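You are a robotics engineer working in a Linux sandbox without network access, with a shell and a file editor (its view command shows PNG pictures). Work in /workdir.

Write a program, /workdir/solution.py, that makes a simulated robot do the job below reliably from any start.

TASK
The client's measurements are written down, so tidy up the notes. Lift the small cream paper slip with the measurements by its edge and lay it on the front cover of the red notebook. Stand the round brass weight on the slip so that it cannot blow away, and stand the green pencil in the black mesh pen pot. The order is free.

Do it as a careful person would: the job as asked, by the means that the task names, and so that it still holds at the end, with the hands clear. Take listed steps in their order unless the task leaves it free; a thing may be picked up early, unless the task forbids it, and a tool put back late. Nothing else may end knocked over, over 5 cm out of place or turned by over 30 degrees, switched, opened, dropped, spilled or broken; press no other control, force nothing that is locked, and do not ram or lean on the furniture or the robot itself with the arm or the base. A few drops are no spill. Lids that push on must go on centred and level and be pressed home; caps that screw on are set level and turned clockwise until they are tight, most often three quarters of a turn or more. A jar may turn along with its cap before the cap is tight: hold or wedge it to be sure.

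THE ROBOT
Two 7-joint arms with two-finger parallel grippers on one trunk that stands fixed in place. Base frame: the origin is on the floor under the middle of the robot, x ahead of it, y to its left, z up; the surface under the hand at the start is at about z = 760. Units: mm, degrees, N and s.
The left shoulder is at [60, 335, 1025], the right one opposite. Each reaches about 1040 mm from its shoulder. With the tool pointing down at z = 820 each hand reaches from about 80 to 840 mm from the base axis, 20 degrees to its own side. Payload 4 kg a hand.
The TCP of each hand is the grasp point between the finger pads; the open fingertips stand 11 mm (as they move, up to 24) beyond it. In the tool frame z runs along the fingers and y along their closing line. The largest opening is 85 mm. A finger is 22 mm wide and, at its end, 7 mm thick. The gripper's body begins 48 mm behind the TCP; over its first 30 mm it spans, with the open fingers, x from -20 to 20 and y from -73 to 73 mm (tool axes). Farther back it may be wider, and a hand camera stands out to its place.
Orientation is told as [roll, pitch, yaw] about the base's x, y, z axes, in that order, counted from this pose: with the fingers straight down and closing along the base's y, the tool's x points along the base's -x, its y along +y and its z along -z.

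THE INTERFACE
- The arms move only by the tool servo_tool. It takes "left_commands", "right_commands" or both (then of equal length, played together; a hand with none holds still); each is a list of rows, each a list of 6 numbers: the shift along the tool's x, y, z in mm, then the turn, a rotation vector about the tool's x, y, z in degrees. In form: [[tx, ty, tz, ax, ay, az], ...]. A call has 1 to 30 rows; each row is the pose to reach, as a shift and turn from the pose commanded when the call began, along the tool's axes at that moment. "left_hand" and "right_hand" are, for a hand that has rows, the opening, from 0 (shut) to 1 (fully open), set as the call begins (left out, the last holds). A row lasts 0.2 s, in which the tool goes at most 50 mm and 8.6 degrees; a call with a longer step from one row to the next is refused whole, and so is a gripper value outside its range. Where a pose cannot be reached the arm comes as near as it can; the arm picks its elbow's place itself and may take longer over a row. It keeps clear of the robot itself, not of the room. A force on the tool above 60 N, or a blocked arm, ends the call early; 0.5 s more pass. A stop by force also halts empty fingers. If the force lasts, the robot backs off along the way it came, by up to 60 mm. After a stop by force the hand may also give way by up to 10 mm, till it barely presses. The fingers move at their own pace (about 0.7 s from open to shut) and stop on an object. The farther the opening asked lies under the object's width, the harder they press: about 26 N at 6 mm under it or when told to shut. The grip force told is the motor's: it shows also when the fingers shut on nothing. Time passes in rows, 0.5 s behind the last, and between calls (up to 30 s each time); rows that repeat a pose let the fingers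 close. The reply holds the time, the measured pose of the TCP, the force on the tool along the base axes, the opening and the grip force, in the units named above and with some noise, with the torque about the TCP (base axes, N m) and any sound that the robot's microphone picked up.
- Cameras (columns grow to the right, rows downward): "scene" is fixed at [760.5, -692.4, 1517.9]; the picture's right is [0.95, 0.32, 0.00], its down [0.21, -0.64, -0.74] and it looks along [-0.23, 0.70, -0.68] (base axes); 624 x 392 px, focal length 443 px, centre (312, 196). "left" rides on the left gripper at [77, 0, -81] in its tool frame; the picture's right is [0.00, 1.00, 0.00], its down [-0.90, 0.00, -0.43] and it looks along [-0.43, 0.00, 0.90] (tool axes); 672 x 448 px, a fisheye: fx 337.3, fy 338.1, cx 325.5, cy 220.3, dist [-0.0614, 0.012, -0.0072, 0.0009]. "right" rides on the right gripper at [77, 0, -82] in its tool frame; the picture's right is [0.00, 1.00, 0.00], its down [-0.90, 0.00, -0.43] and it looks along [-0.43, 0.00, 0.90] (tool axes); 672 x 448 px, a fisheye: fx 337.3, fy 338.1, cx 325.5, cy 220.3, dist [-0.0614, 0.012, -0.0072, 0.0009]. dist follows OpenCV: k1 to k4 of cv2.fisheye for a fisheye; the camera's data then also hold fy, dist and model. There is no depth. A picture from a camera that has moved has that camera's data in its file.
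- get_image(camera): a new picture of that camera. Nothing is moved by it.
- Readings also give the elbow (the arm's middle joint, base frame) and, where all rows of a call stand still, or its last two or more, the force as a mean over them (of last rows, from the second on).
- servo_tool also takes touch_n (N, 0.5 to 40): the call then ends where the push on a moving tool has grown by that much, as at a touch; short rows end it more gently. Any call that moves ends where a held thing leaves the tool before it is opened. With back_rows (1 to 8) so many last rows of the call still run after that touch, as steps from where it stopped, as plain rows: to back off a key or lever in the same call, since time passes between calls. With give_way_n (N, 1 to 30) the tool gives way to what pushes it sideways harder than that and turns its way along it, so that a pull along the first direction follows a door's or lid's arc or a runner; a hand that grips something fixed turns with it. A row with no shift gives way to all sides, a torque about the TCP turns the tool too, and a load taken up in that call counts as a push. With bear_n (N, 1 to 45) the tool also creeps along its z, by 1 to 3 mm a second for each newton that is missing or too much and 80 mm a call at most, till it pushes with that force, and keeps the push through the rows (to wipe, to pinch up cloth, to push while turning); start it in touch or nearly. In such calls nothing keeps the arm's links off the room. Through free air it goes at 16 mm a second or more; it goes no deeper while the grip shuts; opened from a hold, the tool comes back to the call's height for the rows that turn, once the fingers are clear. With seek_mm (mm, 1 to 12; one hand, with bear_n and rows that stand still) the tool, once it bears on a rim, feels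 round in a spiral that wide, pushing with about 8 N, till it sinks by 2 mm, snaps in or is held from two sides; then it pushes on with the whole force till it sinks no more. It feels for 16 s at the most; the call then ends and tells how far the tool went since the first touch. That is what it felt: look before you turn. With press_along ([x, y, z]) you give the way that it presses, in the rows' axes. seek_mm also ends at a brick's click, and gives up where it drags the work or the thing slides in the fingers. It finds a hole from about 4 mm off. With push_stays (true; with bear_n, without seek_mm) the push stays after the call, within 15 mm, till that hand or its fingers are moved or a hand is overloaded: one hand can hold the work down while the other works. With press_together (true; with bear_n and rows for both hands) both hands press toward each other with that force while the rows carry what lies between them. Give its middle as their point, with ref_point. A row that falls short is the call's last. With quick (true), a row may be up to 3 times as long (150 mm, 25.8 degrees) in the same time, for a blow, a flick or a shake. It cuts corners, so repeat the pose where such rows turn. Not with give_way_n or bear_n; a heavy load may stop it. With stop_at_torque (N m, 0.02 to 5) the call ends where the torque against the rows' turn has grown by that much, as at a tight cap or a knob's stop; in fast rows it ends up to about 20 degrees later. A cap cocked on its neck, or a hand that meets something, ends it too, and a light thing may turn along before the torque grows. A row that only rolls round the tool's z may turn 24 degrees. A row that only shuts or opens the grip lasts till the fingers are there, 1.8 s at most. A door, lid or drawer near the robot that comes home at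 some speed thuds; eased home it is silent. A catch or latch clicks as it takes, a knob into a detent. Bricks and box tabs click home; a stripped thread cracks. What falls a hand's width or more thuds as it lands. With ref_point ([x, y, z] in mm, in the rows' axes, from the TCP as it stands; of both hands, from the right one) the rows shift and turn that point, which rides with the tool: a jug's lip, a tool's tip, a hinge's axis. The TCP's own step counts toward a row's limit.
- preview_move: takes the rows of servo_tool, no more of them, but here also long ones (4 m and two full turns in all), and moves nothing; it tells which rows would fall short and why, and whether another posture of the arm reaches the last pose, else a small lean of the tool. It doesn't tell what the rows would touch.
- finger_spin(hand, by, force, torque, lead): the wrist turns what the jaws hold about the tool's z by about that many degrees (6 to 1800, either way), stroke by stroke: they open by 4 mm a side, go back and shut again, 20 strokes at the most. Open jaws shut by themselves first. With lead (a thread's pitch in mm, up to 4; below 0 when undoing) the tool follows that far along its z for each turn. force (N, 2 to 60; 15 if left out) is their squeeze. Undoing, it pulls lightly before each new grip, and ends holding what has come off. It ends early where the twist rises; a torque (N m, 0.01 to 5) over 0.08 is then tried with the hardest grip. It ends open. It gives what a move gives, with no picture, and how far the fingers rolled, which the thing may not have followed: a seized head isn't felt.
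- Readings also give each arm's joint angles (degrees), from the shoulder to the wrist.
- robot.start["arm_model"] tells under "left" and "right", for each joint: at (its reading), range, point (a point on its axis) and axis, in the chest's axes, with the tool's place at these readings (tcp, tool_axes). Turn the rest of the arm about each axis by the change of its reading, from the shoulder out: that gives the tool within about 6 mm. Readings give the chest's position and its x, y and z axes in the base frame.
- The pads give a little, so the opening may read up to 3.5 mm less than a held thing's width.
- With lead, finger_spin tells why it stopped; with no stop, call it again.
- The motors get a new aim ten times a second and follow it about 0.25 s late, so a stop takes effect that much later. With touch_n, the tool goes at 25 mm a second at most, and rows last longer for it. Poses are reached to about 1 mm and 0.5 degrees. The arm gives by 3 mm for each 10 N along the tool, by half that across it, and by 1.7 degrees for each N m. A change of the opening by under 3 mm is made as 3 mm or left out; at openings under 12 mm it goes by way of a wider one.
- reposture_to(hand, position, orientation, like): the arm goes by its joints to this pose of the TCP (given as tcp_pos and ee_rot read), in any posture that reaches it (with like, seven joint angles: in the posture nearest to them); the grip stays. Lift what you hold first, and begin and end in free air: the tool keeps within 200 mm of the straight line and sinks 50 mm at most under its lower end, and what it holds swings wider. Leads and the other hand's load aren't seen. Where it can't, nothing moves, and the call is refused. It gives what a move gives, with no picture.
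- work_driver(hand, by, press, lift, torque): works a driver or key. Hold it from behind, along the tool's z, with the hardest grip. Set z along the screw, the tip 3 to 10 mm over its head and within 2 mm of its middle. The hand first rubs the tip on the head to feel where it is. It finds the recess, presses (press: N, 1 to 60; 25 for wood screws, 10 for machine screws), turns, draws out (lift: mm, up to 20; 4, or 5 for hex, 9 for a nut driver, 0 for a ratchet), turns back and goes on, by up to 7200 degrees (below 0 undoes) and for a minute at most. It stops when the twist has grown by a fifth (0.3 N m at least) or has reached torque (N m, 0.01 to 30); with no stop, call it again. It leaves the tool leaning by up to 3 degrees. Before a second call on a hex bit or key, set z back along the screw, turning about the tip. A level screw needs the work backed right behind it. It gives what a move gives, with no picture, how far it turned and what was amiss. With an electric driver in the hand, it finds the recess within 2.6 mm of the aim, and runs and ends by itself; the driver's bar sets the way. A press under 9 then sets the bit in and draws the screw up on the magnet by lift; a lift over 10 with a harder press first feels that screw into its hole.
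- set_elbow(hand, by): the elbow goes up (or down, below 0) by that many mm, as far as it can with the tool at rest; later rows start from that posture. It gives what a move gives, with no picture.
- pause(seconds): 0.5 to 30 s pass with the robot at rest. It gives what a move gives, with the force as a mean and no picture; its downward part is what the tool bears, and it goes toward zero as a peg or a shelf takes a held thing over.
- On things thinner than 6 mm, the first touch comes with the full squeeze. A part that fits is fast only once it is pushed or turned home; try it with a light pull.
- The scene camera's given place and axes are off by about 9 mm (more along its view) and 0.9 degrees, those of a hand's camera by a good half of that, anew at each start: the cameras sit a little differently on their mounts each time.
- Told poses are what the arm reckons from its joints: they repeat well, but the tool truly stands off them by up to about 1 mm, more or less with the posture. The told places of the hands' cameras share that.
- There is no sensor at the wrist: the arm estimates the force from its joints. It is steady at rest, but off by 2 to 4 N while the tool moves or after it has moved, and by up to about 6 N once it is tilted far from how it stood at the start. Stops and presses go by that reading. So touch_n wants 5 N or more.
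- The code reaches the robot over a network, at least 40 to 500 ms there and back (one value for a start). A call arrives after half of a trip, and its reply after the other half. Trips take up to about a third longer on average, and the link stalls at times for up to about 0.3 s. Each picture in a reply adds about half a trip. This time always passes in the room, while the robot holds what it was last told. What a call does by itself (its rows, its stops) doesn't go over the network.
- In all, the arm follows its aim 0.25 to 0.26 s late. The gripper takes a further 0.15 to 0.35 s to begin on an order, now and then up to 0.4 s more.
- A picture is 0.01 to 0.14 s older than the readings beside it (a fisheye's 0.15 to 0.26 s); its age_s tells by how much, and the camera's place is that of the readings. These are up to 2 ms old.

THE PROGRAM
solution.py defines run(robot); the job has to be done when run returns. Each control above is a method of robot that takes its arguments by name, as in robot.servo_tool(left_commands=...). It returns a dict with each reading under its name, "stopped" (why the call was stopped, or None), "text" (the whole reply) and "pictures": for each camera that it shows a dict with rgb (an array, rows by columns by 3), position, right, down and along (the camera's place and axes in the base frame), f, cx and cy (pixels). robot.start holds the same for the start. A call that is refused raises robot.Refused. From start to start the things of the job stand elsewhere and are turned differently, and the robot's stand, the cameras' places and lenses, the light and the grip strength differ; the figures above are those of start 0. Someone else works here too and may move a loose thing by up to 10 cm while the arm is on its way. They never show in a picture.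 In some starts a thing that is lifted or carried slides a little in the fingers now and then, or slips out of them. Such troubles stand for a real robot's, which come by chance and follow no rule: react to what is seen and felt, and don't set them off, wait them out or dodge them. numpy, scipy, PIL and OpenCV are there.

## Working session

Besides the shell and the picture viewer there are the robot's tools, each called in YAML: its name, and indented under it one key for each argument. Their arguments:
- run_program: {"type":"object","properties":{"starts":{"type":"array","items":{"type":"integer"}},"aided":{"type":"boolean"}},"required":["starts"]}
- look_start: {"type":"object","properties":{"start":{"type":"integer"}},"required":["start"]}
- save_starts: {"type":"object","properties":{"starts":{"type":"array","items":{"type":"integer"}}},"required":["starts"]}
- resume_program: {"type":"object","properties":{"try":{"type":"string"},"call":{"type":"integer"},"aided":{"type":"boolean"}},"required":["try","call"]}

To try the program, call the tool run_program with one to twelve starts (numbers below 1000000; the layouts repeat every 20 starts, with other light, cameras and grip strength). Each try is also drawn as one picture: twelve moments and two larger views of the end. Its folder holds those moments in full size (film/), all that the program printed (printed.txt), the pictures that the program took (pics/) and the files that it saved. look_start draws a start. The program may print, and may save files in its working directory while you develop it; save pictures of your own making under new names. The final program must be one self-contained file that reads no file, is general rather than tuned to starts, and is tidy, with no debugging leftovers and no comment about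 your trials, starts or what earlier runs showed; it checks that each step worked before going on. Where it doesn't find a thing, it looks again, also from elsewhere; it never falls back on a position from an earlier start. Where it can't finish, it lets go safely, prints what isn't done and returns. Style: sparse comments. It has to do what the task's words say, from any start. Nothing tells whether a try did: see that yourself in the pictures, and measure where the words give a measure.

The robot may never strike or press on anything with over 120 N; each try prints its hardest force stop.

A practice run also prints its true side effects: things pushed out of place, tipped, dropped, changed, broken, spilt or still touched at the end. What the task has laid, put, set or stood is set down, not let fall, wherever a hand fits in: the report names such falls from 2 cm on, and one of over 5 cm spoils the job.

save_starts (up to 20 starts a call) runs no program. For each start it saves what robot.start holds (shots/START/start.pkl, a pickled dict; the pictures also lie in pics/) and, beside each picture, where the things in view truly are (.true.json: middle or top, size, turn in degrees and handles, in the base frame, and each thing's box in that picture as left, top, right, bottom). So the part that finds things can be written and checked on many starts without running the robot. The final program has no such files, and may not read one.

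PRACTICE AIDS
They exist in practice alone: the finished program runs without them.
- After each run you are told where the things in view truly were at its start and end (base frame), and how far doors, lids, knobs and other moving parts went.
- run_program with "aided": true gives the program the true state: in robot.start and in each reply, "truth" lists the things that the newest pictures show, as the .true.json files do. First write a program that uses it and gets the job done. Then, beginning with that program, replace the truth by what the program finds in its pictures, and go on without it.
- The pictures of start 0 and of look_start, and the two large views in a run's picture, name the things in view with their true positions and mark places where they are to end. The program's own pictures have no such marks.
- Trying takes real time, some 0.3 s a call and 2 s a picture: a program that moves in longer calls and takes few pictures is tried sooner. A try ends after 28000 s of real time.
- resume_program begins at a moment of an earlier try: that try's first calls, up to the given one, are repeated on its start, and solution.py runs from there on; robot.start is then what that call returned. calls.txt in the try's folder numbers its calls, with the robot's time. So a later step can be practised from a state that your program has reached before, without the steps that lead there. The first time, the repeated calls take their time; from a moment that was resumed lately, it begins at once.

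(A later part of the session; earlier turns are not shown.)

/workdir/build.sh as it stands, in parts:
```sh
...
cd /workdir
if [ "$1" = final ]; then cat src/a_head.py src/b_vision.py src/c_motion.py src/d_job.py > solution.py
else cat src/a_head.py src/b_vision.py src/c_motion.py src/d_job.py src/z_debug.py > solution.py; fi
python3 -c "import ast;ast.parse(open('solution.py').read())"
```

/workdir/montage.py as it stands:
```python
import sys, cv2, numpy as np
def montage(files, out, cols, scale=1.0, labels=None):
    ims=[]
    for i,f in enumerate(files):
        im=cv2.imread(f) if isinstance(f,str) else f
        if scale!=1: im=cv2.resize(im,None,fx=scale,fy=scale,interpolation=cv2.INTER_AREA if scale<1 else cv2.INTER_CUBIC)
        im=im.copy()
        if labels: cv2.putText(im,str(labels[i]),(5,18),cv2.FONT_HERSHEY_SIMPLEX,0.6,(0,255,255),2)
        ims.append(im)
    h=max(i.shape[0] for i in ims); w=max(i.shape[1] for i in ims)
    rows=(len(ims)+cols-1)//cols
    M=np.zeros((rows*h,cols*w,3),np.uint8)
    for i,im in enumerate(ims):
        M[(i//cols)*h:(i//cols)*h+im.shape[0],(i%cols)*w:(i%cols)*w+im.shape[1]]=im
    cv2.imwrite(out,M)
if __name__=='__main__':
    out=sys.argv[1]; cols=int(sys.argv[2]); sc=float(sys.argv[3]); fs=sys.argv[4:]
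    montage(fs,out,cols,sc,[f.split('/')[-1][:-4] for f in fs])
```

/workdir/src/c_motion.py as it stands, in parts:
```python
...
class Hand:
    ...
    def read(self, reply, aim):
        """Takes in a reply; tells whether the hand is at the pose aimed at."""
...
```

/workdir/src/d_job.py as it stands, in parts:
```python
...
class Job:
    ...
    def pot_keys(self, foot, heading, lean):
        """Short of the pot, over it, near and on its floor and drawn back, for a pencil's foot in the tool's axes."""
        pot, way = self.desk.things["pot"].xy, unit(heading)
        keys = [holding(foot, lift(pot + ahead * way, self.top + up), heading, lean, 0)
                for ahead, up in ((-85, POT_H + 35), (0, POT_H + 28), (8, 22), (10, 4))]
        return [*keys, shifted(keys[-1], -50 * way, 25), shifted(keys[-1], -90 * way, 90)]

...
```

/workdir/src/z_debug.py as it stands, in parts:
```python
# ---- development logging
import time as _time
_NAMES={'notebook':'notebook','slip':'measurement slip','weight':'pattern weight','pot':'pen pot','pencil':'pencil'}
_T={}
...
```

run_program:
  starts: [1,2,3,4,5,6]
  aided: true

```text
start 1: the program ran to its end; ended at 235 s after 88 calls; force stops 0; side effects: none; picture: runs/011_start1/film.png
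truly, at the start (base frame, mm): measurement slip middle [700.0, 90.0, 760.0], its own corners [[635.0, 26.0, 760.0], [739.0, 8.0, 760.0], [765.0, 154.0, 760.0], [661.0, 172.0, 760.0]], 100% lying open; notebook middle [420.0, 89.0, 766.0], turned 2.0 degrees; pattern weight middle [715.0, -78.0, 777.0], turned 61.0 degrees; pencil middle [400.0, -171.0, 763.0], turned -90.0 degrees; pen pot middle [577.0, -317.0, 809.0], turned 176.0 degrees
truly, at the end (base frame, mm): measurement slip middle [423.0, 89.0, 773.0], its own corners [[372.0, 13.0, 773.0], [477.0, 16.0, 773.0], [474.0, 164.0, 773.0], [369.0, 161.0, 773.0]], 100% lying open; notebook middle [420.0, 89.0, 766.0], turned 2.0 degrees; pattern weight middle [421.0, 90.0, 790.0], turned 62.0 degrees; pencil middle [576.0, -334.0, 836.0], turned -108.0 degrees; pen pot middle [577.0, -317.0, 809.0], turned 176.0 degrees
1] t=196.3 servo right 1 {} p=[402.1, -227.4, 785.4] w=29.5 fz=0.2 q=[-35, 48, -25, 123, -45, 32, 149] 
  [72] t=197.9 servo right 1 {'right_hand': 0.0} p=[402.3, -227.4, 785.4] w=7.9 fz=0.4 q=[-35, 48, -25, 123, -45, 32, 149] 
  [73] t=201.5 servo right 14 {} p=[401.9, -226.7, 917.6] w=7.9 fz=0.4 q=[-34, 28, -24, 119, -38, 53, 131] 
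      ~ pencil [401.0, -171.0, 764.0] -> [400.0, -170.0, 895.0] yaw -166.0 tilt 90
  [74] t=205.7 servo right 17 {} p=[579.2, -237.8, 1037.9] w=7.9 fz=-2.0 q=[27, 43, -5, 58, 37, 100, 59] 
      ~ pencil [400.0, -170.0, 895.0] -> [579.0, -252.0, 979.0] yaw -100.0 tilt 8
  [76] picture right
  [77] picture scene
    saw right pot [579.4, -318.7] 0 s=0.62 err=[2.4, -1.7]
    saw scene pot [579.4, -318.7] 0 s=0.62 err=[2.4, -1.7]
     find_held_pencil [93.33809512  0.         93.33809512]
     true centre in tool [26.7 -0.5 30.1] tilt 8 foot z [893.0, 1065.0] est foot [ 579.6 -241.1  887.8]
  [78] t=210.3 servo right 6 {} p=[579.7, -322.4, 1035.2] w=7.9 fz=-0.5 q=[18, 37, -5, 68, 37, 91, 64] 
      ~ pencil [579.0, -252.0, 979.0] -> [579.0, -334.0, 975.0] yaw -100.0 tilt 10
  [79] picture scene
    saw scene pot [579.4, -318.8] 0 s=0.62 err=[2.4, -1.8]
  [80] t=216.1 servo right 21 {'touch_n': 7} p=[580.3, -330.4, 931.7] w=7.6 fz=-0.1 q=[17, 42, -4, 80, 39, 77, 55] 
      ~ pencil [579.0, -334.0, 976.0] -> [580.0, -341.0, 872.0] yaw -100.0 tilt 11
  [81] t=219.2 servo right 12 {'touch_n': 5} p=[579.8, -332.3, 908.2] w=7.2 fz=-0.7 q=[17, 44, -4, 80, 39, 75, 53] ['TOUCH 11']
      ~ pencil [580.0, -341.0, 872.0] -> [580.0, -342.0, 849.0] yaw -122.0 tilt 12
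  [82] t=220.6 servo right 1 {'right_hand': 0.35} p=[579.8, -332.3, 908.1] w=30.1 fz=-0.8 q=[17, 44, -4, 80, 39, 75, 53] 
      ~ pencil [580.0, -342.0, 849.0] -> [576.0, -334.0, 836.0] yaw -108.0 tilt 35
  [83] t=222.6 servo right 6 {} p=[579.1, -282.3, 939.1] w=30.1 fz=-0.2 q=[21, 44, -5, 74, 36, 83, 54] 
  [84] t=224.0 servo right 3 {} p=[578.3, -241.8, 1004.4] w=30.1 fz=-0.8 q=[25, 42, -6, 63, 36, 94, 57] 
<< stand_pencil False
>> stand_pencil
  [85] picture left
  [86] picture right
  [87] picture scene
    saw scene pot [579.4, -318.8] 0 s=0.62 err=[2.4, -1.8]
     pencil_stands_in True
<< stand_pencil True
    choose right n=2 0.0s (13.9, [430.0, -390.0, 1110.0, 35.0, 20.0, 0.0], [430.0, -390.0, 1110.0, 35.0, 20.0, 0.0])
  [88] t=235.3 repos right 0 {} p=[423.3, -394.8, 1132.5] w=30.1 fz=-0.3 q=[-42, -1, -17, 95, -18, 76, -117] like=[-55, -1, -29, 95, -18, 76, -117] 
done

start 2: the program ran to its end; ended at 309 s after 122 calls; force stops 0; side effects: none; picture: runs/011_start2/film.png
truly, at the start (base frame, mm): measurement slip middle [700.0, 140.0, 760.0], its own corners [[635.0, 76.0, 760.0], [739.0, 58.0, 760.0], [765.0, 204.0, 760.0], [661.0, 222.0, 760.0]], 100% lying open; notebook middle [326.0, 158.0, 766.0], turned 33.0 degrees; pattern weight middle [506.0, -111.0, 777.0], turned 150.0 degrees; pencil middle [400.0, -121.0, 763.0], turned -90.0 degrees; pen pot middle [605.0, -202.0, 809.0], turned -4.0 degrees
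truly, at the end (base frame, mm): measurement slip middle [329.0, 161.0, 773.0], its own corners [[332.0, 252.0, 773.0], [244.0, 194.0, 773.0], [325.0, 70.0, 773.0], [413.0, 128.0, 773.0]], 100% lying open; notebook middle [326.0, 158.0, 766.0], turned 33.0 degrees; pattern weight middle [329.0, 165.0, 790.0], turned -170.0 degrees; pencil middle [619.0, -213.0, 837.0], turned -10.0 degrees; pen pot middle [605.0, -202.0, 809.0], turned -4.0 degrees
.0, 764.0] -> [400.0, -122.0, 894.0] yaw -21.0 tilt 90
  [108] t=278.0 servo right 21 {} p=[531.6, -163.8, 1036.7] w=8.0 fz=-0.6 q=[29, 18, -17, 101, 52, 61, 80] 
      ~ pencil [400.0, -122.0, 894.0] -> [544.0, -171.0, 978.0] yaw -29.0 tilt 8
  [110] picture right
  [111] picture scene
    saw right pot [603.7, -204.3] 0 s=0.67 err=[-1.3, -2.3]
    saw scene notebook [327.8, 158.4] 122 s=0.91 err=[1.8, 0.4]; slip [327.3, 160.9] 123 s=1.00 err=[-1.7, -0.1]; weight [328.4, 165.0] 0 s=1.00 err=[-0.6, -0.0]
     find_held_pencil [93.63624801  0.         84.3104564 ]
     true centre in tool [26.6  0.2 30. ] tilt 8 foot z [893.0, 1064.0] est foot [ 529.1 -163.3  893.3]
  [112] t=283.5 servo right 6 {} p=[604.7, -204.7, 1028.0] w=8.0 fz=0.3 q=[21, 23, -14, 96, 53, 54, 88] 
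      ~ pencil [544.0, -171.0, 978.0] -> [618.0, -211.0, 969.0] yaw -29.0 tilt 8
  [113] picture scene
    saw scene notebook [327.8, 158.4] 122 s=0.91 err=[1.8, 0.4]; slip [327.3, 160.9] 123 s=1.00 err=[-1.7, -0.1]; weight [328.4, 165.0] 0 s=1.00 err=[-0.6, -0.0]
  [114] t=289.2 servo right 21 {'touch_n': 7} p=[612.4, -208.7, 925.4] w=8.0 fz=1.0 q=[25, 32, -7, 104, 65, 43, 70] 
      ~ pencil [618.0, -211.0, 970.0] -> [625.0, -216.0, 867.0] yaw -29.0 tilt 8
  [115] t=291.8 servo right 12 {'touch_n': 5} p=[613.4, -209.6, 908.1] w=8.0 fz=0.9 q=[25, 34, -7, 104, 66, 42, 68] ['TOUCH 9 ']
      ~ pencil [625.0, -216.0, 867.0] -> [625.0, -216.0, 850.0] yaw -29.0 tilt 9
  [116] t=293.4 servo right 1 {'right_hand': 0.35} p=[613.4, -209.7, 908.0] w=30.4 fz=-0.1 q=[25, 33, -7, 104, 66, 42, 68] 
      ~ pencil [625.0, -216.0, 850.0] -> [619.0, -213.0, 837.0] yaw -10.0 tilt 35
  [117] t=295.5 servo right 6 {} p=[570.1, -185.5, 932.4] w=30.4 fz=0.3 q=[29, 28, -9, 108, 64, 46, 66] 
  [118] t=297.1 servo right 3 {} p=[536.8, -165.4, 997.6] w=30.4 fz=0.4 q=[31, 21, -13, 105, 55, 55, 75] 
<< stand_pencil False
>> stand_pencil
  [119] picture left
  [120] picture right
  [121] picture scene
    saw scene notebook [327.8, 158.4] 122 s=0.91 err=[1.8, 0.4]; slip [327.3, 160.9] 123 s=1.00 err=[-1.7, -0.1]; weight [328.4, 165.0] 0 s=1.00 err=[-0.6, -0.0]; pot [603.7, -204.4] 0 s=0.67 err=[-1.3, -2.4]
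     pencil_stands_in True
<< stand_pencil True
    choose right n=2 0.0s (15.3, [430.0, -390.0, 1110.0, 35.0, 20.0, 0.0], [430.0, -390.0, 1110.0, 35.0, 20.0, 0.0])
  [122] t=309.3 repos right 0 {} p=[423.1, -394.3, 1132.5] w=30.4 fz=1.5 q=[-36, -1, -11, 95, -18, 76, -117] like=[-55, -1, -29, 95, -18, 76, -117] 
done

start 3: the program ran to its end; ended at 235 s after 101 calls; force stops 0; side effects: none; picture: runs/011_start3/film.png
truly, at the start (base frame, mm): measurement slip middle [750.0, 90.0, 760.0], its own corners [[685.0, 26.0, 760.0], [789.0, 8.0, 760.0], [815.0, 154.0, 760.0], [711.0, 172.0, 760.0]], 100% lying open; notebook middle [569.0, 41.0, 766.0], turned 11.0 degrees; pattern weight middle [721.0, -186.0, 777.0], turned 137.0 degrees; pencil middle [450.0, -171.0, 763.0], turned -90.0 degrees; pen pot middle [606.0, -308.0, 809.0], turned 119.0 degrees
truly, at the end (base frame, mm): measurement slip middle [571.0, 43.0, 773.0], its own corners [[536.0, -41.0, 773.0], [639.0, -17.0, 773.0], [605.0, 127.0, 773.0], [502.0, 103.0, 773.0]], 100% lying open; notebook middle [569.0, 41.0, 766.0], turned 11.0 degrees; pattern weight middle [572.0, 45.0, 790.0], turned 147.0 degrees; pencil middle [614.0, -323.0, 836.0], turned -91.0 degrees; pen pot middle [606.0, -308.0, 809.0], turned 119.0 degrees
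 servo right 19 {} p=[567.9, -237.1, 1037.8] w=8.1 fz=0.0 q=[18, 30, -23, 85, 51, 81, 66] 
      ~ pencil [450.0, -171.0, 895.0] -> [575.0, -249.0, 977.0] yaw -59.0 tilt 8
  [89] picture right
  [90] picture scene
    saw right pot [603.2, -306.7] 0 s=0.62 err=[-2.8, 1.3]
    saw scene notebook [572.8, 39.7] 101 s=0.96 err=[3.8, -1.3]; slip [570.9, 42.0] 103 s=1.00 err=[-0.1, -1.0]; weight [571.5, 42.7] 0 s=1.00 err=[-0.5, -2.3]; pot [603.1, -306.7] 0 s=0.62 err=[-2.9, 1.3]
     find_held_pencil [95.07598121  0.         88.65978681]
     true centre in tool [28.6 -1.  31. ] tilt 8 foot z [891.0, 1063.0] est foot [ 567.9 -235.9  890.2]
  [91] t=211.8 servo right 6 {} p=[604.2, -310.5, 1032.6] w=8.1 fz=-1.4 q=[9, 30, -21, 85, 52, 74, 74] 
      ~ pencil [574.0, -249.0, 977.0] -> [611.0, -321.0, 972.0] yaw -60.0 tilt 9
  [92] picture scene
    saw scene notebook [572.9, 39.8] 101 s=0.96 err=[3.9, -1.2]; slip [571.0, 42.0] 103 s=1.00 err=[-0.0, -1.0]; weight [571.5, 42.7] 0 s=1.00 err=[-0.5, -2.3]; pot [603.1, -306.7] 0 s=0.62 err=[-2.9, 1.3]
  [93] t=217.0 servo right 21 {'touch_n': 7} p=[607.6, -316.2, 929.2] w=8.1 fz=0.4 q=[11, 37, -18, 93, 58, 64, 62] 
      ~ pencil [611.0, -321.0, 971.0] -> [614.0, -327.0, 868.0] yaw -60.0 tilt 9
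  [94] t=219.6 servo right 12 {'touch_n': 5} p=[609.8, -317.1, 910.4] w=8.1 fz=0.5 q=[11, 38, -17, 95, 60, 61, 59] ['TOUCH 10']
      ~ pencil [614.0, -327.0, 868.0] -> [616.0, -328.0, 849.0] yaw -60.0 tilt 10
  [95] t=220.8 servo right 1 {'right_hand': 0.35} p=[609.4, -315.9, 910.0] w=29.7 fz=0.4 q=[11, 38, -17, 95, 60, 61, 59] 
      ~ pencil [616.0, -328.0, 849.0] -> [614.0, -323.0, 836.0] yaw -91.0 tilt 36
  [96] t=222.6 servo right 6 {} p=[584.6, -275.4, 937.5] w=29.7 fz=0.2 q=[15, 36, -19, 94, 56, 67, 59] 
  [97] t=223.8 servo right 3 {} p=[563.2, -239.7, 1001.5] w=29.7 fz=0.1 q=[18, 31, -21, 89, 51, 76, 63] 
<< stand_pencil False
>> stand_pencil
  [98] picture left
  [99] picture right
  [100] picture scene
    saw scene notebook [572.9, 39.8] 101 s=0.96 err=[3.9, -1.2]; slip [571.0, 42.1] 103 s=1.00 err=[0.0, -0.9]; weight [571.6, 42.7] 0 s=1.00 err=[-0.4, -2.3]; pot [603.0, -306.6] 0 s=0.62 err=[-3.0, 1.4]
     pencil_stands_in True
<< stand_pencil True
    choose right n=2 0.0s (14.4, [430.0, -390.0, 1110.0, 35.0, 20.0, 0.0], [430.0, -390.0, 1110.0, 35.0, 20.0, 0.0])
  [101] t=234.5 repos right 0 {} p=[423.2, -394.4, 1133.1] w=29.7 fz=0.2 q=[-42, -1, -17, 95, -18, 76, -117] like=[-55, -1, -29, 95, -18, 76, -117] 
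done

start 4: the program ran to its end; ended at 235 s after 88 calls; force stops 0; side effects: none; picture: runs/011_start4/film.png
truly, at the start (base frame, mm): measurement slip middle [700.0, 140.0, 760.0], its own corners [[635.0, 76.0, 760.0], [739.0, 58.0, 760.0], [765.0, 204.0, 760.0], [661.0, 222.0, 760.0]], 100% lying open; notebook middle [525.0, 98.0, 766.0], turned 156.0 degrees; pattern weight middle [752.0, -63.0, 777.0], turned 75.0 degrees; pencil middle [400.0, -121.0, 763.0], turned -90.0 degrees; pen pot middle [618.0, -224.0, 809.0], turned 137.0 degrees
truly, at the end (base frame, mm): measurement slip middle [524.0, 101.0, 773.0], its own corners [[447.0, 52.0, 773.0], [545.0, 13.0, 773.0], [600.0, 150.0, 773.0], [503.0, 189.0, 773.0]], 100% lying open; notebook middle [525.0, 98.0, 766.0], turned 156.0 degrees; pattern weight middle [526.0, 101.0, 790.0], turned 74.0 degrees; pencil middle [634.0, -228.0, 836.0], turned -68.0 degrees; pen pot middle [618.0, -224.0, 809.0], turned 137.0 degrees
rvo right 23 {} p=[536.4, -198.1, 1036.4] w=6.7 fz=-0.7 q=[16, 11, -19, 111, 52, 43, 96] 
      ~ pencil [400.0, -122.0, 895.0] -> [551.0, -202.0, 977.0] yaw -47.0 tilt 6
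  [76] picture right
  [77] picture scene
    saw right pot [618.0, -222.4] 0 s=0.62 err=[0.0, 1.6]
    saw scene notebook [522.1, 99.8] 66 s=0.94 err=[-2.9, 1.8]; slip [523.6, 101.0] 67 s=1.00 err=[-0.4, -0.0]; weight [524.9, 100.5] 0 s=1.00 err=[-1.1, -0.5]; pot [618.1, -222.4] 0 s=0.62 err=[0.1, 1.6]
     find_held_pencil [90.50966799  0.         90.50966799]
     true centre in tool [25.6  0.3 31.7] tilt 6 foot z [891.0, 1063.0] est foot [ 540.  -199.1  890.3]
  [78] t=207.3 servo right 6 {} p=[621.1, -223.3, 1031.6] w=6.7 fz=-1.9 q=[8, 20, -19, 99, 47, 42, 110] 
      ~ pencil [552.0, -202.0, 977.0] -> [633.0, -227.0, 971.0] yaw -48.0 tilt 9
  [79] picture scene
    saw scene notebook [522.0, 99.7] 66 s=0.94 err=[-3.0, 1.7]; slip [523.6, 100.9] 67 s=1.00 err=[-0.4, -0.1]; weight [524.9, 100.5] 0 s=1.00 err=[-1.1, -0.5]; pot [618.2, -222.4] 0 s=0.62 err=[0.2, 1.6]
  [80] t=213.0 servo right 21 {'touch_n': 7} p=[628.6, -225.6, 928.6] w=6.7 fz=0.8 q=[16, 28, -7, 107, 62, 28, 91] 
      ~ pencil [634.0, -228.0, 972.0] -> [640.0, -229.0, 868.0] yaw -47.0 tilt 9
  [81] t=215.9 servo right 12 {'touch_n': 5} p=[630.9, -225.4, 909.5] w=6.7 fz=0.3 q=[18, 30, -4, 108, 67, 26, 85] ['TOUCH 10']
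      ~ pencil [640.0, -229.0, 868.0] -> [642.0, -229.0, 849.0] yaw -46.0 tilt 10
  [82] t=217.6 servo right 1 {'right_hand': 0.35} p=[630.4, -226.3, 909.3] w=30.0 fz=-1.1 q=[18, 30, -4, 108, 67, 26, 85] 
      ~ pencil [642.0, -229.0, 849.0] -> [634.0, -228.0, 836.0] yaw -68.0 tilt 35
  [83] t=219.6 servo right 6 {} p=[582.1, -212.1, 934.9] w=30.0 fz=-0.1 q=[21, 24, -6, 113, 65, 29, 84] 
  [84] t=221.0 servo right 3 {} p=[544.3, -203.0, 1000.9] w=30.0 fz=-1.6 q=[19, 14, -13, 112, 52, 38, 95] 
<< stand_pencil False
>> stand_pencil
  [85] picture left
  [86] picture right
  [87] picture scene
    saw scene notebook [522.0, 99.6] 66 s=0.94 err=[-3.0, 1.6]; slip [523.6, 100.8] 67 s=1.00 err=[-0.4, -0.2]; weight [524.9, 100.4] 0 s=1.00 err=[-1.1, -0.6]; pot [618.2, -222.4] 0 s=0.62 err=[0.2, 1.6]
     pencil_stands_in True
<< stand_pencil True
    choose right n=2 0.0s (17.0, [430.0, -390.0, 1110.0, 35.0, 20.0, 0.0], [430.0, -390.0, 1110.0, 35.0, 20.0, 0.0])
  [88] t=234.5 repos right 0 {} p=[423.1, -394.7, 1132.4] w=30.0 fz=-1.0 q=[-36, -1, -11, 95, -18, 76, -117] like=[-55, -1, -29, 95, -18, 76, -117] 
done

start 5: the program ran to its end; ended at 256 s after 110 calls; force stops 0; side effects: none; picture: runs/011_start5/film.png
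truly, at the start (base frame, mm): measurement slip middle [750.0, 140.0, 760.0], its own corners [[685.0, 76.0, 760.0], [789.0, 58.0, 760.0], [815.0, 204.0, 760.0], [711.0, 222.0, 760.0]], 100% lying open; notebook middle [402.0, 133.0, 766.0], turned -44.0 degrees; pattern weight middle [634.0, 47.0, 777.0], turned 166.0 degrees; pencil middle [450.0, -121.0, 763.0], turned -90.0 degrees; pen pot middle [673.0, -227.0, 809.0], turned -100.0 degrees
truly, at the end (base frame, mm): measurement slip middle [403.0, 132.0, 773.0], its own corners [[313.0, 120.0, 773.0], [385.0, 43.0, 773.0], [493.0, 145.0, 773.0], [421.0, 221.0, 773.0]], 100% lying open; notebook middle [402.0, 133.0, 766.0], turned -44.0 degrees; pattern weight middle [406.0, 131.0, 790.0], turned 168.0 degrees; pencil middle [684.0, -256.0, 849.0], turned -75.0 degrees; pen pot middle [673.0, -227.0, 809.0], turned -100.0 degrees
, 785.6] w=29.4 fz=1.5 q=[-27, 50, -26, 117, -48, 31, 142] 
  [94] t=220.3 servo right 1 {'right_hand': 0.0} p=[448.2, -178.2, 785.5] w=8.1 fz=1.5 q=[-27, 50, -26, 117, -48, 31, 142] 
  [95] t=223.8 servo right 14 {} p=[448.3, -178.7, 917.9] w=8.1 fz=0.6 q=[-25, 30, -24, 114, -41, 49, 124] 
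      ~ pencil [449.0, -121.0, 764.0] -> [449.0, -122.0, 895.0] yaw -26.0 tilt 89
  [96] t=227.8 servo right 17 {} p=[648.9, -146.3, 1037.3] w=8.1 fz=-0.8 q=[36, 54, 4, 35, 35, 103, 76] 
      ~ pencil [449.0, -122.0, 895.0] -> [652.0, -159.0, 978.0] yaw -74.0 tilt 8
  [98] picture right
  [99] picture scene
    saw right pot [672.0, -228.5] 0 s=0.70 err=[-1.0, -1.5]
    saw scene pot [672.0, -228.5] 0 s=0.70 err=[-1.0, -1.5]
     find_held_pencil [99.26889245  0.         95.86285512]
     true centre in tool [26.3  0.3 29.6] tilt 8 foot z [893.0, 1064.0] est foot [ 649.7 -146.8  881.4]
  [100] t=231.3 servo right 6 {} p=[673.2, -233.0, 1040.8] w=8.1 fz=-0.3 q=[27, 49, 3, 44, 35, 95, 80] 
      ~ pencil [653.0, -160.0, 979.0] -> [676.0, -244.0, 982.0] yaw -74.0 tilt 10
  [101] picture scene
    saw scene pot [672.0, -228.5] 0 s=0.70 err=[-1.0, -1.5]
  [102] t=236.5 servo right 21 {'touch_n': 7} p=[674.9, -241.6, 937.5] w=8.1 fz=0.8 q=[27, 52, 3, 56, 35, 81, 71] 
      ~ pencil [676.0, -245.0, 982.0] -> [678.0, -252.0, 878.0] yaw -74.0 tilt 10
  [103] t=239.8 servo right 12 {'touch_n': 5} p=[676.2, -242.6, 908.5] w=8.1 fz=0.6 q=[27, 54, 4, 59, 36, 78, 68] ['TOUCH 12']
      ~ pencil [678.0, -252.0, 878.0] -> [679.0, -253.0, 849.0] yaw -74.0 tilt 10
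  [104] t=241.3 servo right 1 {'right_hand': 0.35} p=[676.1, -242.5, 908.4] w=30.4 fz=0.1 q=[27, 54, 4, 59, 36, 78, 68] 
      ~ pencil [679.0, -253.0, 849.0] -> [684.0, -256.0, 849.0] yaw -75.0 tilt 13
  [105] t=243.3 servo right 7 {} p=[662.8, -193.3, 945.5] w=30.4 fz=-0.8 q=[31, 53, 3, 52, 34, 86, 69] 
  [106] t=244.5 servo right 3 {} p=[653.4, -155.0, 1008.8] w=30.4 fz=0.1 q=[34, 54, 3, 39, 34, 98, 74] 
<< stand_pencil False
>> stand_pencil
  [107] picture left
  [108] picture right
  [109] picture scene
    saw scene weight [406.8, 131.0] 0 s=1.00 err=[0.8, 0.0]; pot [672.0, -228.5] 0 s=0.70 err=[-1.0, -1.5]
     pencil_stands_in True
<< stand_pencil True
    choose right n=2 0.0s (15.3, [430.0, -390.0, 1110.0, 35.0, 20.0, 0.0], [430.0, -390.0, 1110.0, 35.0, 20.0, 0.0])
  [110] t=255.6 repos right 0 {} p=[423.0, -394.1, 1132.8] w=30.4 fz=0.7 q=[-41, -1, -16, 95, -18, 76, -118] like=[-55, -1, -29, 95, -18, 76, -117] 
done

start 6: the program ran to its end; ended at 281 s after 105 calls; force stops 0; side effects: none; picture: runs/011_start6/film.png
truly, at the start (base frame, mm): measurement slip middle [750.0, 190.0, 760.0], its own corners [[685.0, 126.0, 760.0], [789.0, 108.0, 760.0], [815.0, 254.0, 760.0], [711.0, 272.0, 760.0]], 100% lying open; notebook middle [500.0, 180.0, 766.0], turned 122.0 degrees; pattern weight middle [739.0, 15.0, 777.0], turned -12.0 degrees; pencil middle [450.0, -71.0, 763.0], turned -90.0 degrees; pen pot middle [652.0, -146.0, 809.0], turned -102.0 degrees
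truly, at the end (base frame, mm): measurement slip middle [498.0, 183.0, 773.0], its own corners [[407.0, 188.0, 773.0], [463.0, 99.0, 773.0], [588.0, 177.0, 773.0], [532.0, 266.0, 773.0]], 100% lying open; notebook middle [500.0, 180.0, 766.0], turned 122.0 degrees; pattern weight middle [498.0, 183.0, 790.0], turned -11.0 degrees; pencil middle [677.0, -161.0, 848.0], turned 1.0 degrees; pen pot middle [652.0, -146.0, 809.0], turned -102.0 degrees
.2, 917.6] w=7.1 fz=-2.4 q=[-19, 30, -24, 114, -45, 45, 122] 
      ~ pencil [448.0, -71.0, 764.0] -> [448.0, -72.0, 894.0] yaw -1.0 tilt 90
  [91] t=252.6 servo right 21 {} p=[578.5, -104.5, 1037.8] w=7.1 fz=1.4 q=[40, 27, -5, 87, 47, 63, 84] 
      ~ pencil [448.0, -72.0, 894.0] -> [591.0, -113.0, 979.0] yaw 2.0 tilt 8
  [93] picture right
  [94] picture scene
    saw right pot [652.7, -146.3] 0 s=0.60 err=[0.7, -0.3]
    saw scene notebook [499.2, 182.6] 32 s=0.92 err=[-0.8, 2.6]; slip [499.0, 182.9] 31 s=1.00 err=[1.0, -0.1]; weight [498.5, 183.6] 0 s=1.00 err=[0.5, 0.6]
     find_held_pencil [90.50966799  0.         90.50966799]
     true centre in tool [27.1 -0.9 31.1] tilt 8 foot z [893.0, 1064.0] est foot [ 582.8 -107.1  891.7]
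  [95] t=256.6 servo right 6 {} p=[655.8, -148.3, 1031.1] w=6.8 fz=1.8 q=[29, 32, -6, 78, 42, 60, 98] 
      ~ pencil [591.0, -113.0, 978.0] -> [666.0, -155.0, 971.0] yaw 2.0 tilt 11
  [96] picture scene
    saw scene notebook [499.2, 182.6] 32 s=0.92 err=[-0.8, 2.6]; slip [498.9, 182.9] 31 s=1.00 err=[0.9, -0.1]; weight [498.5, 183.5] 0 s=1.00 err=[0.5, 0.5]
  [97] t=261.9 servo right 21 {'touch_n': 7} p=[662.6, -152.6, 928.3] w=6.8 fz=2.3 q=[30, 38, -2, 86, 48, 47, 86] 
      ~ pencil [667.0, -155.0, 971.0] -> [673.0, -159.0, 868.0] yaw 2.0 tilt 11
  [98] t=264.5 servo right 12 {'touch_n': 5} p=[663.8, -152.4, 909.0] w=6.8 fz=1.9 q=[31, 40, -1, 87, 50, 46, 84] ['TOUCH 10']
      ~ pencil [673.0, -159.0, 868.0] -> [674.0, -159.0, 849.0] yaw 1.0 tilt 11
  [99] t=266.0 servo right 1 {'right_hand': 0.35} p=[663.7, -152.4, 909.0] w=29.9 fz=1.8 q=[31, 40, -1, 87, 50, 46, 83] 
      ~ pencil [674.0, -159.0, 849.0] -> [677.0, -161.0, 848.0] yaw 1.0 tilt 14
  [100] t=267.9 servo right 6 {} p=[620.8, -127.7, 935.1] w=29.9 fz=0.9 q=[35, 36, -2, 90, 49, 50, 82] 
  [101] t=269.2 servo right 3 {} p=[586.2, -106.8, 1000.7] w=29.9 fz=1.1 q=[37, 29, -5, 88, 45, 59, 85] 
<< stand_pencil False
>> stand_pencil
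  [102] picture left
  [103] picture right
  [104] picture scene
    saw scene notebook [499.2, 182.6] 32 s=0.92 err=[-0.8, 2.6]; slip [498.8, 182.8] 31 s=1.00 err=[0.8, -0.2]; weight [498.5, 183.5] 0 s=1.00 err=[0.5, 0.5]
     pencil_stands_in True
<< stand_pencil True
    choose right n=2 0.0s (16.2, [430.0, -390.0, 1110.0, 35.0, 20.0, 0.0], [430.0, -390.0, 1110.0, 35.0, 20.0, 0.0])
  [105] t=281.3 repos right 0 {} p=[423.5, -394.3, 1133.3] w=29.9 fz=0.0 q=[-35, -1, -10, 95, -18, 77, -117] like=[-55, -1, -29, 95, -18, 76, -117] 
done
```

```bash
cd /workdir && python3 - <<'EOF'
p='src/d_job.py'; s=open(p).read()
s=s.replace("(8, 22), (10, 4))]","(12, 22), (17, 4))]")
open(p,'w').write(s)
p='src/z_debug.py'; s=open(p).read()
s=s.replace("import time as _time\n","""import time as _time, builtins as _b
_LOG=open('log.txt','w',buffering=1)
def print(*a):
    _b.print(*a,file=_LOG)
    if not str(a[0]).startswith((' ','>>','<<')): _b.print(*a)
""")
open(p,'w').write(s)
EOF
cat > brief.sh <<'EOF'
#!/bin/bash
# brief log: steps, troubles, true movements, sightings
f=$1/log.txt; [ -f $f ] || f=$1/printed.txt
grep -v "choose\|picture\|find_\|true centre" $f | sed 's/ q=\[[^]]*\]//; s/ like=\[[^]]*\]//; s/ fz=[-0-9.]*//; s/measurement //; s/pattern //' | cut -c1-${2:-200}
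EOF
chmod +x brief.sh; for n in 2 3 5 6; do echo "=== $n"; ./brief.sh runs/011_start$n 170 | grep -v "^  \[\|saw\|<<" | sed '/stand_pencil/,$d'; done
```

```text
=== 2
>> search
>> search
>> lay_slip
>> slide_to_edge
      ~ slip [700.0, 140.0, 760.0] -> [701.0, 232.0, 760.0] yaw None tilt None open 1.0
      ~ slip [701.0, 232.0, 760.0] -> [699.0, 234.0, 760.0] yaw None tilt None open 1.0
>> lay_slip
>> carry_slip
      ~ slip [699.0, 234.0, 760.0] -> [718.0, 182.0, 882.0] yaw None tilt None open 0.48
      ~ slip [718.0, 182.0, 882.0] -> [331.0, 180.0, 881.0] yaw None tilt None open 0.45
      ~ slip [331.0, 180.0, 881.0] -> [302.0, 205.0, 880.0] yaw None tilt None open 0.4
      ~ slip [302.0, 205.0, 881.0] -> [330.0, 160.0, 781.0] yaw None tilt None open 0.98
      ~ slip [330.0, 160.0, 781.0] -> [329.0, 161.0, 776.0] yaw None tilt None open 1.0
      ~ slip [329.0, 161.0, 776.0] -> [328.0, 163.0, 778.0] yaw None tilt None open 1.0
      ~ slip [328.0, 163.0, 778.0] -> [328.0, 162.0, 773.0] yaw None tilt None open 1.0
>> lay_slip
>> weigh_down
>> carry_weight
      ~ weight [506.0, -111.0, 777.0] -> [493.0, -169.0, 777.0] yaw 149.0 tilt 0
      ~ weight [493.0, -169.0, 777.0] -> [490.0, -187.0, 777.0] yaw 148.0 tilt 0
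trying again: the fingers missed the weight
>> let_go
>> weigh_down
>> carry_weight
>> search
      ~ weight [490.0, -187.0, 777.0] -> [490.0, -188.0, 815.0] yaw 149.0 tilt 0
      ~ weight [490.0, -188.0, 815.0] -> [330.0, 164.0, 815.0] yaw -176.0 tilt 0
      ~ weight [330.0, 164.0, 815.0] -> [330.0, 164.0, 806.0] yaw -176.0 tilt 1
      ~ weight [330.0, 164.0, 806.0] -> [329.0, 165.0, 791.0] yaw -176.0 tilt 0
>> weigh_down
=== 3
>> lay_slip
>> slide_to_edge
      ~ slip [750.0, 90.0, 760.0] -> [753.0, 179.0, 760.0] yaw None tilt None open 1.0
      ~ slip [753.0, 179.0, 760.0] -> [751.0, 182.0, 760.0] yaw None tilt None open 1.0
>> lay_slip
>> carry_slip
      ~ slip [751.0, 182.0, 760.0] -> [771.0, 127.0, 885.0] yaw None tilt None open 0.52
      ~ slip [771.0, 127.0, 885.0] -> [584.0, -15.0, 885.0] yaw None tilt None open 0.5
      ~ slip [584.0, -14.0, 884.0] -> [571.0, 45.0, 781.0] yaw None tilt None open 0.98
      ~ slip [571.0, 45.0, 781.0] -> [571.0, 43.0, 776.0] yaw None tilt None open 1.0
      ~ slip [571.0, 42.0, 778.0] -> [571.0, 43.0, 773.0] yaw None tilt None open 1.0
>> lay_slip
>> weigh_down
>> carry_weight
      ~ weight [721.0, -186.0, 777.0] -> [719.0, -188.0, 777.0] yaw 137.0 tilt 0
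      ~ weight [719.0, -188.0, 777.0] -> [719.0, -188.0, 814.0] yaw 137.0 tilt 0
      ~ weight [719.0, -188.0, 814.0] -> [690.0, -141.0, 777.0] yaw 141.0 tilt 0
trying again: the weight slipped out of the fingers
>> let_go
>> weigh_down
>> search
>> carry_weight
      ~ weight [688.0, -142.0, 777.0] -> [689.0, -142.0, 816.0] yaw 141.0 tilt 1
      ~ weight [689.0, -142.0, 816.0] -> [572.0, 44.0, 813.0] yaw 145.0 tilt 0
      ~ weight [572.0, 44.0, 813.0] -> [571.0, 44.0, 806.0] yaw 146.0 tilt 1
      ~ weight [571.0, 44.0, 806.0] -> [571.0, 44.0, 791.0] yaw 146.0 tilt 0
>> weigh_down
=== 5
>> lay_slip
>> slide_to_edge
      ~ slip [750.0, 139.0, 760.0] -> [750.0, 230.0, 760.0] yaw None tilt None open 1.0
>> lay_slip
>> carry_slip
      ~ slip [749.0, 232.0, 761.0] -> [769.0, 177.0, 884.0] yaw None tilt None open 0.49
      ~ slip [769.0, 177.0, 884.0] -> [363.0, 90.0, 886.0] yaw None tilt None open 0.54
      ~ slip [363.0, 90.0, 886.0] -> [365.0, 92.0, 885.0] yaw None tilt None open 0.48
      ~ slip [364.0, 91.0, 886.0] -> [408.0, 132.0, 781.0] yaw None tilt None open 0.99
      ~ slip [408.0, 132.0, 781.0] -> [406.0, 131.0, 776.0] yaw None tilt None open 1.0
      ~ slip [405.0, 130.0, 778.0] -> [405.0, 130.0, 773.0] yaw None tilt None open 1.0
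>> lay_slip
>> weigh_down
>> carry_weight
      ~ weight [634.0, 47.0, 777.0] -> [634.0, 47.0, 815.0] yaw 166.0 tilt 0
      ~ weight [634.0, 47.0, 815.0] -> [406.0, 130.0, 810.0] yaw 167.0 tilt 1
      ~ weight [406.0, 130.0, 810.0] -> [406.0, 130.0, 800.0] yaw 168.0 tilt 0
      ~ weight [406.0, 130.0, 800.0] -> [406.0, 130.0, 791.0] yaw 167.0 tilt 0
trying again: the left hand met something on its way down
>> let_go
      ~ weight [406.0, 130.0, 791.0] -> [635.0, 48.0, 777.0] yaw 168.0 tilt 0
>> weigh_down
>> search
>> carry_weight
      ~ weight [635.0, 48.0, 777.0] -> [635.0, 49.0, 815.0] yaw 168.0 tilt 0
      ~ weight [635.0, 49.0, 815.0] -> [406.0, 130.0, 815.0] yaw 168.0 tilt 1
      ~ weight [406.0, 131.0, 815.0] -> [405.0, 131.0, 806.0] yaw 168.0 tilt 0
      ~ weight [405.0, 131.0, 806.0] -> [405.0, 131.0, 791.0] yaw 168.0 tilt 0
>> weigh_down
=== 6
>> search
>> lay_slip
>> slide_to_edge
      ~ slip [751.0, 190.0, 760.0] -> [753.0, 281.0, 760.0] yaw None tilt None open 1.0
>> lay_slip
>> carry_slip
      ~ slip [751.0, 282.0, 760.0] -> [771.0, 229.0, 883.0] yaw None tilt None open 0.49
      ~ slip [771.0, 229.0, 883.0] -> [467.0, 137.0, 883.0] yaw None tilt None open 0.49
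      ~ slip [467.0, 137.0, 883.0] -> [469.0, 140.0, 882.0] yaw None tilt None open 0.43
      ~ slip [468.0, 138.0, 882.0] -> [499.0, 186.0, 781.0] yaw None tilt None open 0.99
      ~ slip [499.0, 186.0, 781.0] -> [499.0, 184.0, 776.0] yaw None tilt None open 1.0
      ~ slip [498.0, 183.0, 778.0] -> [498.0, 184.0, 773.0] yaw None tilt None open 1.0
>> lay_slip
>> straighten
>> lay_slip
>> weigh_down
>> carry_weight
      ~ weight [739.0, 15.0, 777.0] -> [738.0, 15.0, 816.0] yaw -11.0 tilt 0
      ~ weight [738.0, 15.0, 816.0] -> [498.0, 183.0, 815.0] yaw -11.0 tilt 0
      ~ weight [498.0, 183.0, 815.0] -> [497.0, 182.0, 806.0] yaw -11.0 tilt 0
      ~ weight [497.0, 182.0, 806.0] -> [497.0, 183.0, 791.0] yaw -11.0 tilt 0
>> weigh_down
```

```bash
cd /workdir && ./brief.sh runs/011_start2 190 | sed -n '/carry_weight/,/stand_pencil/p' | head -42; echo ======; ./brief.sh runs/011_start3 230 | sed -n '/carry_weight/,/stand_pencil/p' | head -30; echo =====; ./brief.sh runs/011_start2 220 | head -24
```

```text
>> carry_weight
  [53] t=160.4 repos left 0 {} p=[423.4, 395.1, 1133.0] w=85.1 
  [54] t=164.0 repos right 0 {} p=[486.6, -74.5, 951.3] w=85.1 
    saw right weight [504.6, -112.1] 0 s=0.94 err=[-1.4, -1.1]; pencil [399.0, -119.7] 270 s=1.00 err=[-1.0, 1.3]
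  [57] t=168.7 repos right 0 {} p=[504.0, -112.4, 885.6] w=85.1 
  [58] t=170.4 servo right 4 {'right_hand': 0.65} p=[504.8, -112.2, 827.6] w=55.2 
      ~ weight [506.0, -111.0, 777.0] -> [493.0, -169.0, 777.0] yaw 149.0 tilt 0
  [59] t=172.3 servo right 6 {'touch_n': 7} p=[504.8, -112.4, 800.3] w=55.2 
      ~ weight [493.0, -169.0, 777.0] -> [490.0, -187.0, 777.0] yaw 148.0 tilt 0
  [60] t=174.2 servo right 1 {'right_hand': 0.0} p=[504.8, -112.4, 800.7] w=0.0 
trying again: the fingers missed the weight
>> let_go
  [61] t=176.6 servo right 8 {} p=[504.6, -111.8, 914.6] w=0.0 
>> weigh_down
>> carry_weight
  [62] t=178.1 servo right 3 {} p=[517.6, -71.6, 950.7] w=0.0 
  [63] t=180.2 servo right 1 {'right_hand': 1.0} p=[517.5, -71.9, 951.7] w=85.1 
    saw right pot [604.3, -203.0] 0 s=0.86 err=[-0.7, -1.0]; pencil [399.0, -115.0] 271 s=0.99 err=[-1.0, 6.0]
>> search
    saw scene notebook [329.3, 160.5] 122 s=0.98 err=[3.3, 2.5]; slip [328.9, 163.6] 122 s=1.00 err=[0.9, 1.6]; pencil [399.0, -115.0] 271 s=0.99 err=[-1.0, 6.0]
    saw right pot [603.6, -202.9] 0 s=0.84 err=[-1.4, -0.9]; pencil [398.9, -96.0] 91 s=0.99 err=[-1.1, 25.0]
    saw left pencil [398.8, -96.0] 91 s=0.99 err=[-1.2, 25.0]
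  [68] t=186.8 repos right 0 {} p=[422.8, -394.9, 1132.6] w=85.1 
  [69] t=190.0 repos left 0 {} p=[565.3, 133.8, 1097.5] w=85.1 
    saw left slip [328.8, 163.7] 122 s=1.00 err=[0.8, 1.7]; pot [603.5, -202.8] 0 s=0.84 err=[-1.5, -0.8]
  [72] t=194.9 servo left 9 {} p=[368.5, 113.0, 1104.7] w=85.1 
    saw left notebook [329.2, 160.6] 122 s=0.98 err=[3.2, 2.6]; slip [328.9, 163.7] 122 s=1.00 err=[0.9, 1.7]
  [75] t=199.6 repos left 0 {} p=[422.9, 395.3, 1132.4] w=85.1 
  [76] t=202.1 repos right 0 {} p=[387.8, -180.3, 1104.9] w=85.1 
    saw right weight [489.0, -187.0] 0 s=0.99 err=[-1.0, 0.0]; pot [603.6, -203.0] 0 s=0.84 err=[-1.4, -1.0]; pencil [398.8, -96.1] 91 s=0.99 err=[-1.2, 24.9]
  [79] t=206.8 servo right 8 {} p=[507.0, -149.1, 951.4] w=85.1 
    saw right weight [489.0, -188.1] 0 s=0.99 err=[-1.0, -1.1]; pot [603.6, -202.8] 0 s=0.84 err=[-1.4, -0.8]; pencil [398.3, -119.3] 270 s=1.00 err=[-1.7, 1.7]
  [82] t=212.1 repos right 0 {} p=[487.5, -190.0, 886.2] w=85.1 
  [83] t=213.8 servo right 4 {'right_hand': 0.65} p=[487.1, -190.1, 829.7] w=55.2 
  [84] t=215.8 servo right 6 {'touch_n': 7} p=[487.9, -189.5, 801.4] w=55.2 
  [85] t=217.6 servo right 1 {'right_hand': 0.0} p=[487.8, -189.4, 801.5] w=18.4 
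  [86] t=219.4 servo right 5 {} p=[487.3, -190.0, 839.8] w=18.4 
      ~ weight [490.0, -187.0, 777.0] -> [490.0, -188.0, 815.0] yaw 149.0 tilt 0
  [87] t=224.3 servo right 20 {} p=[328.9, 160.9, 839.3] w=18.4 
      ~ weight [490.0, -188.0, 815.0] -> [330.0, 164.0, 815.0] yaw -176.0 tilt 0
    saw scene notebook [329.2, 160.6] 122 s=0.98 err=[3.2, 2.6]; slip [328.9, 163.8] 122 s=1.00 err=[0.9, 1.8]; pencil [398.3, -119.3] 270 s=1.00 err=[-1.7, 1.7]
  [89] t=226.0 servo right 1 {} p=[329.5, 161.2, 830.6] w=18.4 
======
>> carry_weight
  [44] t=130.0 repos left 0 {} p=[422.9, 394.1, 1132.8] w=85.3 
  [45] t=134.0 repos right 0 {} p=[686.1, -162.6, 951.6] w=85.3 
    saw right weight [719.5, -188.7] 0 s=1.00 err=[-1.5, -2.7]
  [48] t=137.4 servo right 4 {} p=[720.4, -189.6, 885.2] w=85.3 
  [49] t=138.9 servo right 4 {'right_hand': 0.65} p=[718.3, -188.7, 828.7] w=55.1 
  [50] t=140.7 servo right 6 {'touch_n': 7} p=[719.8, -188.6, 800.1] w=55.1 
  [51] t=142.3 servo right 1 {'right_hand': 0.0} p=[719.8, -188.5, 800.6] w=18.9 
      ~ weight [721.0, -186.0, 777.0] -> [719.0, -188.0, 777.0] yaw 137.0 tilt 0
  [52] t=144.0 servo right 5 {} p=[719.1, -188.4, 837.5] w=18.9 
      ~ weight [719.0, -188.0, 777.0] -> [719.0, -188.0, 814.0] yaw 137.0 tilt 0
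  [53] t=145.6 servo right 14 {} p=[669.3, -109.7, 838.3] w=0.0 ['stopped in row 5 (right hand): the held thing left the tool; the commanded pose is now the measured one']
      ~ weight [719.0, -188.0, 814.0] -> [690.0, -141.0, 777.0] yaw 141.0 tilt 0
trying again: the weight slipped out of the fingers
>> let_go
  [54] t=147.0 servo right 1 {'right_hand': 0.42} p=[669.4, -110.0, 838.5] w=35.9 
  [55] t=148.2 servo right 1 {'right_hand': 0.53} p=[669.4, -110.0, 838.5] w=44.8 
  [56] t=150.1 servo right 6 {} p=[668.8, -109.1, 914.6] w=44.8 
>> weigh_down
>> search
    saw scene notebook [573.8, 42.0] 101 s=0.97 err=[4.8, 1.0]; slip [571.8, 43.3] 104 s=0.99 err=[0.8, 0.3]; weight [688.4, -141.6] -0 s=0.85 err=[-1.6, -0.6]; pot [606.5, -309.6] 0 s=0.79 err=[0.5, -1.6]
>> carry_weight
  [58] t=152.1 servo right 4 {} p=[651.8, -122.8, 950.7] w=44.8 
  [59] t=153.5 servo right 1 {'right_hand': 1.0} p=[651.9, -122.7, 951.1] w=84.8 
    saw right weight [688.5, -142.9] 0 s=1.00 err=[-1.5, -1.9]; pot [601.4, -318.6] 0 s=0.61 err=[-4.6, -10.6]
  [61] t=155.8 servo right 4 {} p=[688.8, -142.5, 885.3] w=84.8 
  [62] t=157.2 servo right 4 {'right_hand': 0.65} p=[688.5, -142.8, 828.5] w=54.8 
  [63] t=159.0 servo right 6 {'touch_n': 7} p=[688.8, -143.1, 800.0] w=54.8 
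  [64] t=160.6 servo right 1 {'right_hand': 0.0} p=[688.6, -142.6, 800.3] w=18.9 
  [65] t=162.3 servo right 5 {} p=[688.9, -142.8, 838.7] w=18.9 
=====
    saw left notebook [333.4, 160.7] 122 s=0.78 err=[7.4, 2.7]; slip [705.3, 139.1] 80 s=1.00 err=[5.3, -0.9]; weight [509.3, -113.8] -0 s=0.96 err=[3.3, -2.8]; pencil [402.2, -121.3] 270 s=1.00 err=[2.2, -0.3]
    saw right notebook [332.2, 155.5] 123 s=0.89 err=[6.2, -2.5]; weight [506.1, -115.6] 0 s=1.00 err=[0.1, -4.6]; pot [604.4, -207.2] 0 s=0.88 err=[-0.6, -5.2]; pencil [399.5, -123.7] 270 s=1.00 err=[-0.5, -2.7]
    saw scene notebook [332.7, 155.5] 123 s=0.89 err=[6.7, -2.5]; slip [701.8, 135.9] 80 s=1.00 err=[1.8, -4.1]; pot [605.3, -207.1] 0 s=0.88 err=[0.3, -5.1]; pencil [400.1, -123.7] 270 s=1.00 err=[0.1, -2.7]
  [1] t=17.6 repos left 0 {} p=[423.0, 394.7, 1132.7] w=85.1 
  [2] t=19.5 servo right 5 {} p=[439.6, -122.2, 968.8] w=85.1 
    saw right notebook [333.2, 156.2] 123 s=0.89 err=[7.2, -1.8]; weight [508.5, -115.9] 0 s=1.00 err=[2.5, -4.9]; pencil [401.0, -123.7] 270 s=1.00 err=[1.0, -2.7]
  [5] t=30.5 repos right 0 {} p=[362.2, -131.6, 969.9] w=85.1 
    saw right notebook [330.5, 159.7] 122 s=0.92 err=[4.5, 1.7]
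>> search
    saw scene notebook [330.4, 159.9] 122 s=0.92 err=[4.4, 1.9]; slip [699.7, 138.5] 80 s=1.00 err=[-0.3, -1.5]; pot [602.2, -203.4] 0 s=0.88 err=[-2.8, -1.4]; pencil [398.1, -120.1] 270 s=1.00 err=[-1.9, 0.9]
  [9] t=35.4 servo right 5 {} p=[364.9, -141.5, 969.5] w=85.1 
    saw right 
>> search
    saw scene notebook [330.3, 159.9] 122 s=0.92 err=[4.3, 1.9]; slip [699.8, 138.5] 80 s=1.00 err=[-0.2, -1.5]; pencil [398.1, -120.1] 270 s=1.00 err=[-1.9, 0.9]
  [13] t=40.9 repos right 0 {} p=[362.3, -198.6, 954.8] w=85.1 
    saw right notebook [331.1, 159.2] 122 s=0.93 err=[5.1, 1.2]; pencil [400.0, -119.4] 270 s=1.00 err=[-0.0, 1.6]
  [16] t=50.7 repos right 0 {} p=[423.0, -395.1, 1132.5] w=85.1 
  [17] t=63.7 repos left 0 {} p=[359.4, 173.4, 1038.7] w=85.1 
    saw left notebook [330.4, 160.4] 122 s=0.96 err=[4.4, 2.4]; weight [505.5, -112.0] 0 s=1.00 err=[-0.5, -1.0]; pencil [400.0, -119.4] 270 s=1.00 err=[-0.0, 1.6]
  [20] t=74.0 repos left 0 {} p=[299.7, 167.7, 1038.5] w=85.1 
    saw left notebook [329.2, 160.5] 122 s=0.78 err=[3.2, 2.5]; pencil [400.0, -119.4] 270 s=1.00 err=[-0.0, 1.6]
>> lay_slip
  [23] t=80.3 repos left 0 {} p=[665.6, 150.5, 995.0] w=85.1 
    saw left slip [699.9, 140.9] 80 s=1.00 err=[-0.1, 0.9]
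```

```bash
cd /workdir && ls runs/011_start2/pics/*.png | head -30 | xargs -n1 basename | tr '\n' ' '; grep -n "picture" runs/011_start2/printed.txt | head -24 | tr '\n' ' '
```

```text
000_left.png 000_right.png 000_scene.png 005_right.png 009_right.png 010_scene.png 013_right.png 014_scene.png 017_right.png 023_left.png 027_left.png 031_left.png 044_left.png 055_left.png 056_scene.png 066_left.png 071_right.png 081_right.png 082_scene.png 083_right.png 084_left.png 089_left.png 092_left.png 097_right.png 100_right.png 108_scene.png 116_right.png 119_right.png 122_right.png 133_right.png 8:  [4] picture right 12:  [7] picture right 15:  [8] picture scene 19:  [11] picture right 22:  [12] picture scene 26:  [15] picture right 32:  [19] picture left 36:  [22] picture left 41:  [25] picture left 60:  [35] picture left 76:  [43] picture left 78:  [44] picture scene 94:  [52] picture left 103:  [56] picture right 121:  [64] picture right 124:  [65] picture scene 126:  [66] picture right 128:  [67] picture left 134:  [71] picture left 138:  [74] picture left 144:  [78] picture right 148:  [81] picture right 160:  [88] picture scene 173:  [95] picture right 
```

```bash
cd /workdir && P=runs/011_start2/pics; python3 montage.py tmp/m.png 3 0.7 $P/009_right.png $P/013_right.png $P/081_right.png $P/082_scene.png $P/083_right.png $P/119_right.png; cat $P/009_right.json | head -c 700; ls $P | head -12
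```

```text
{"position": [437.3, -117.1, 1051.2], "right": [0.2047, -0.9788, -0.0029], "down": [-0.8835, -0.1861, 0.4299], "along": [-0.4214, -0.0854, -0.9028], "f": 337.3, "cx": 325.5, "cy": 220.3, "fy": 338.1, "dist": [-0.0614, 0.012, -0.0072, 0.0009], "model": "fisheye", "age_s": 0.161}000_left.json
000_left.png
000_right.json
000_right.png
000_scene.json
000_scene.png
005_right.json
005_right.png
009_right.json
009_right.png
010_scene.json
010_scene.png
```

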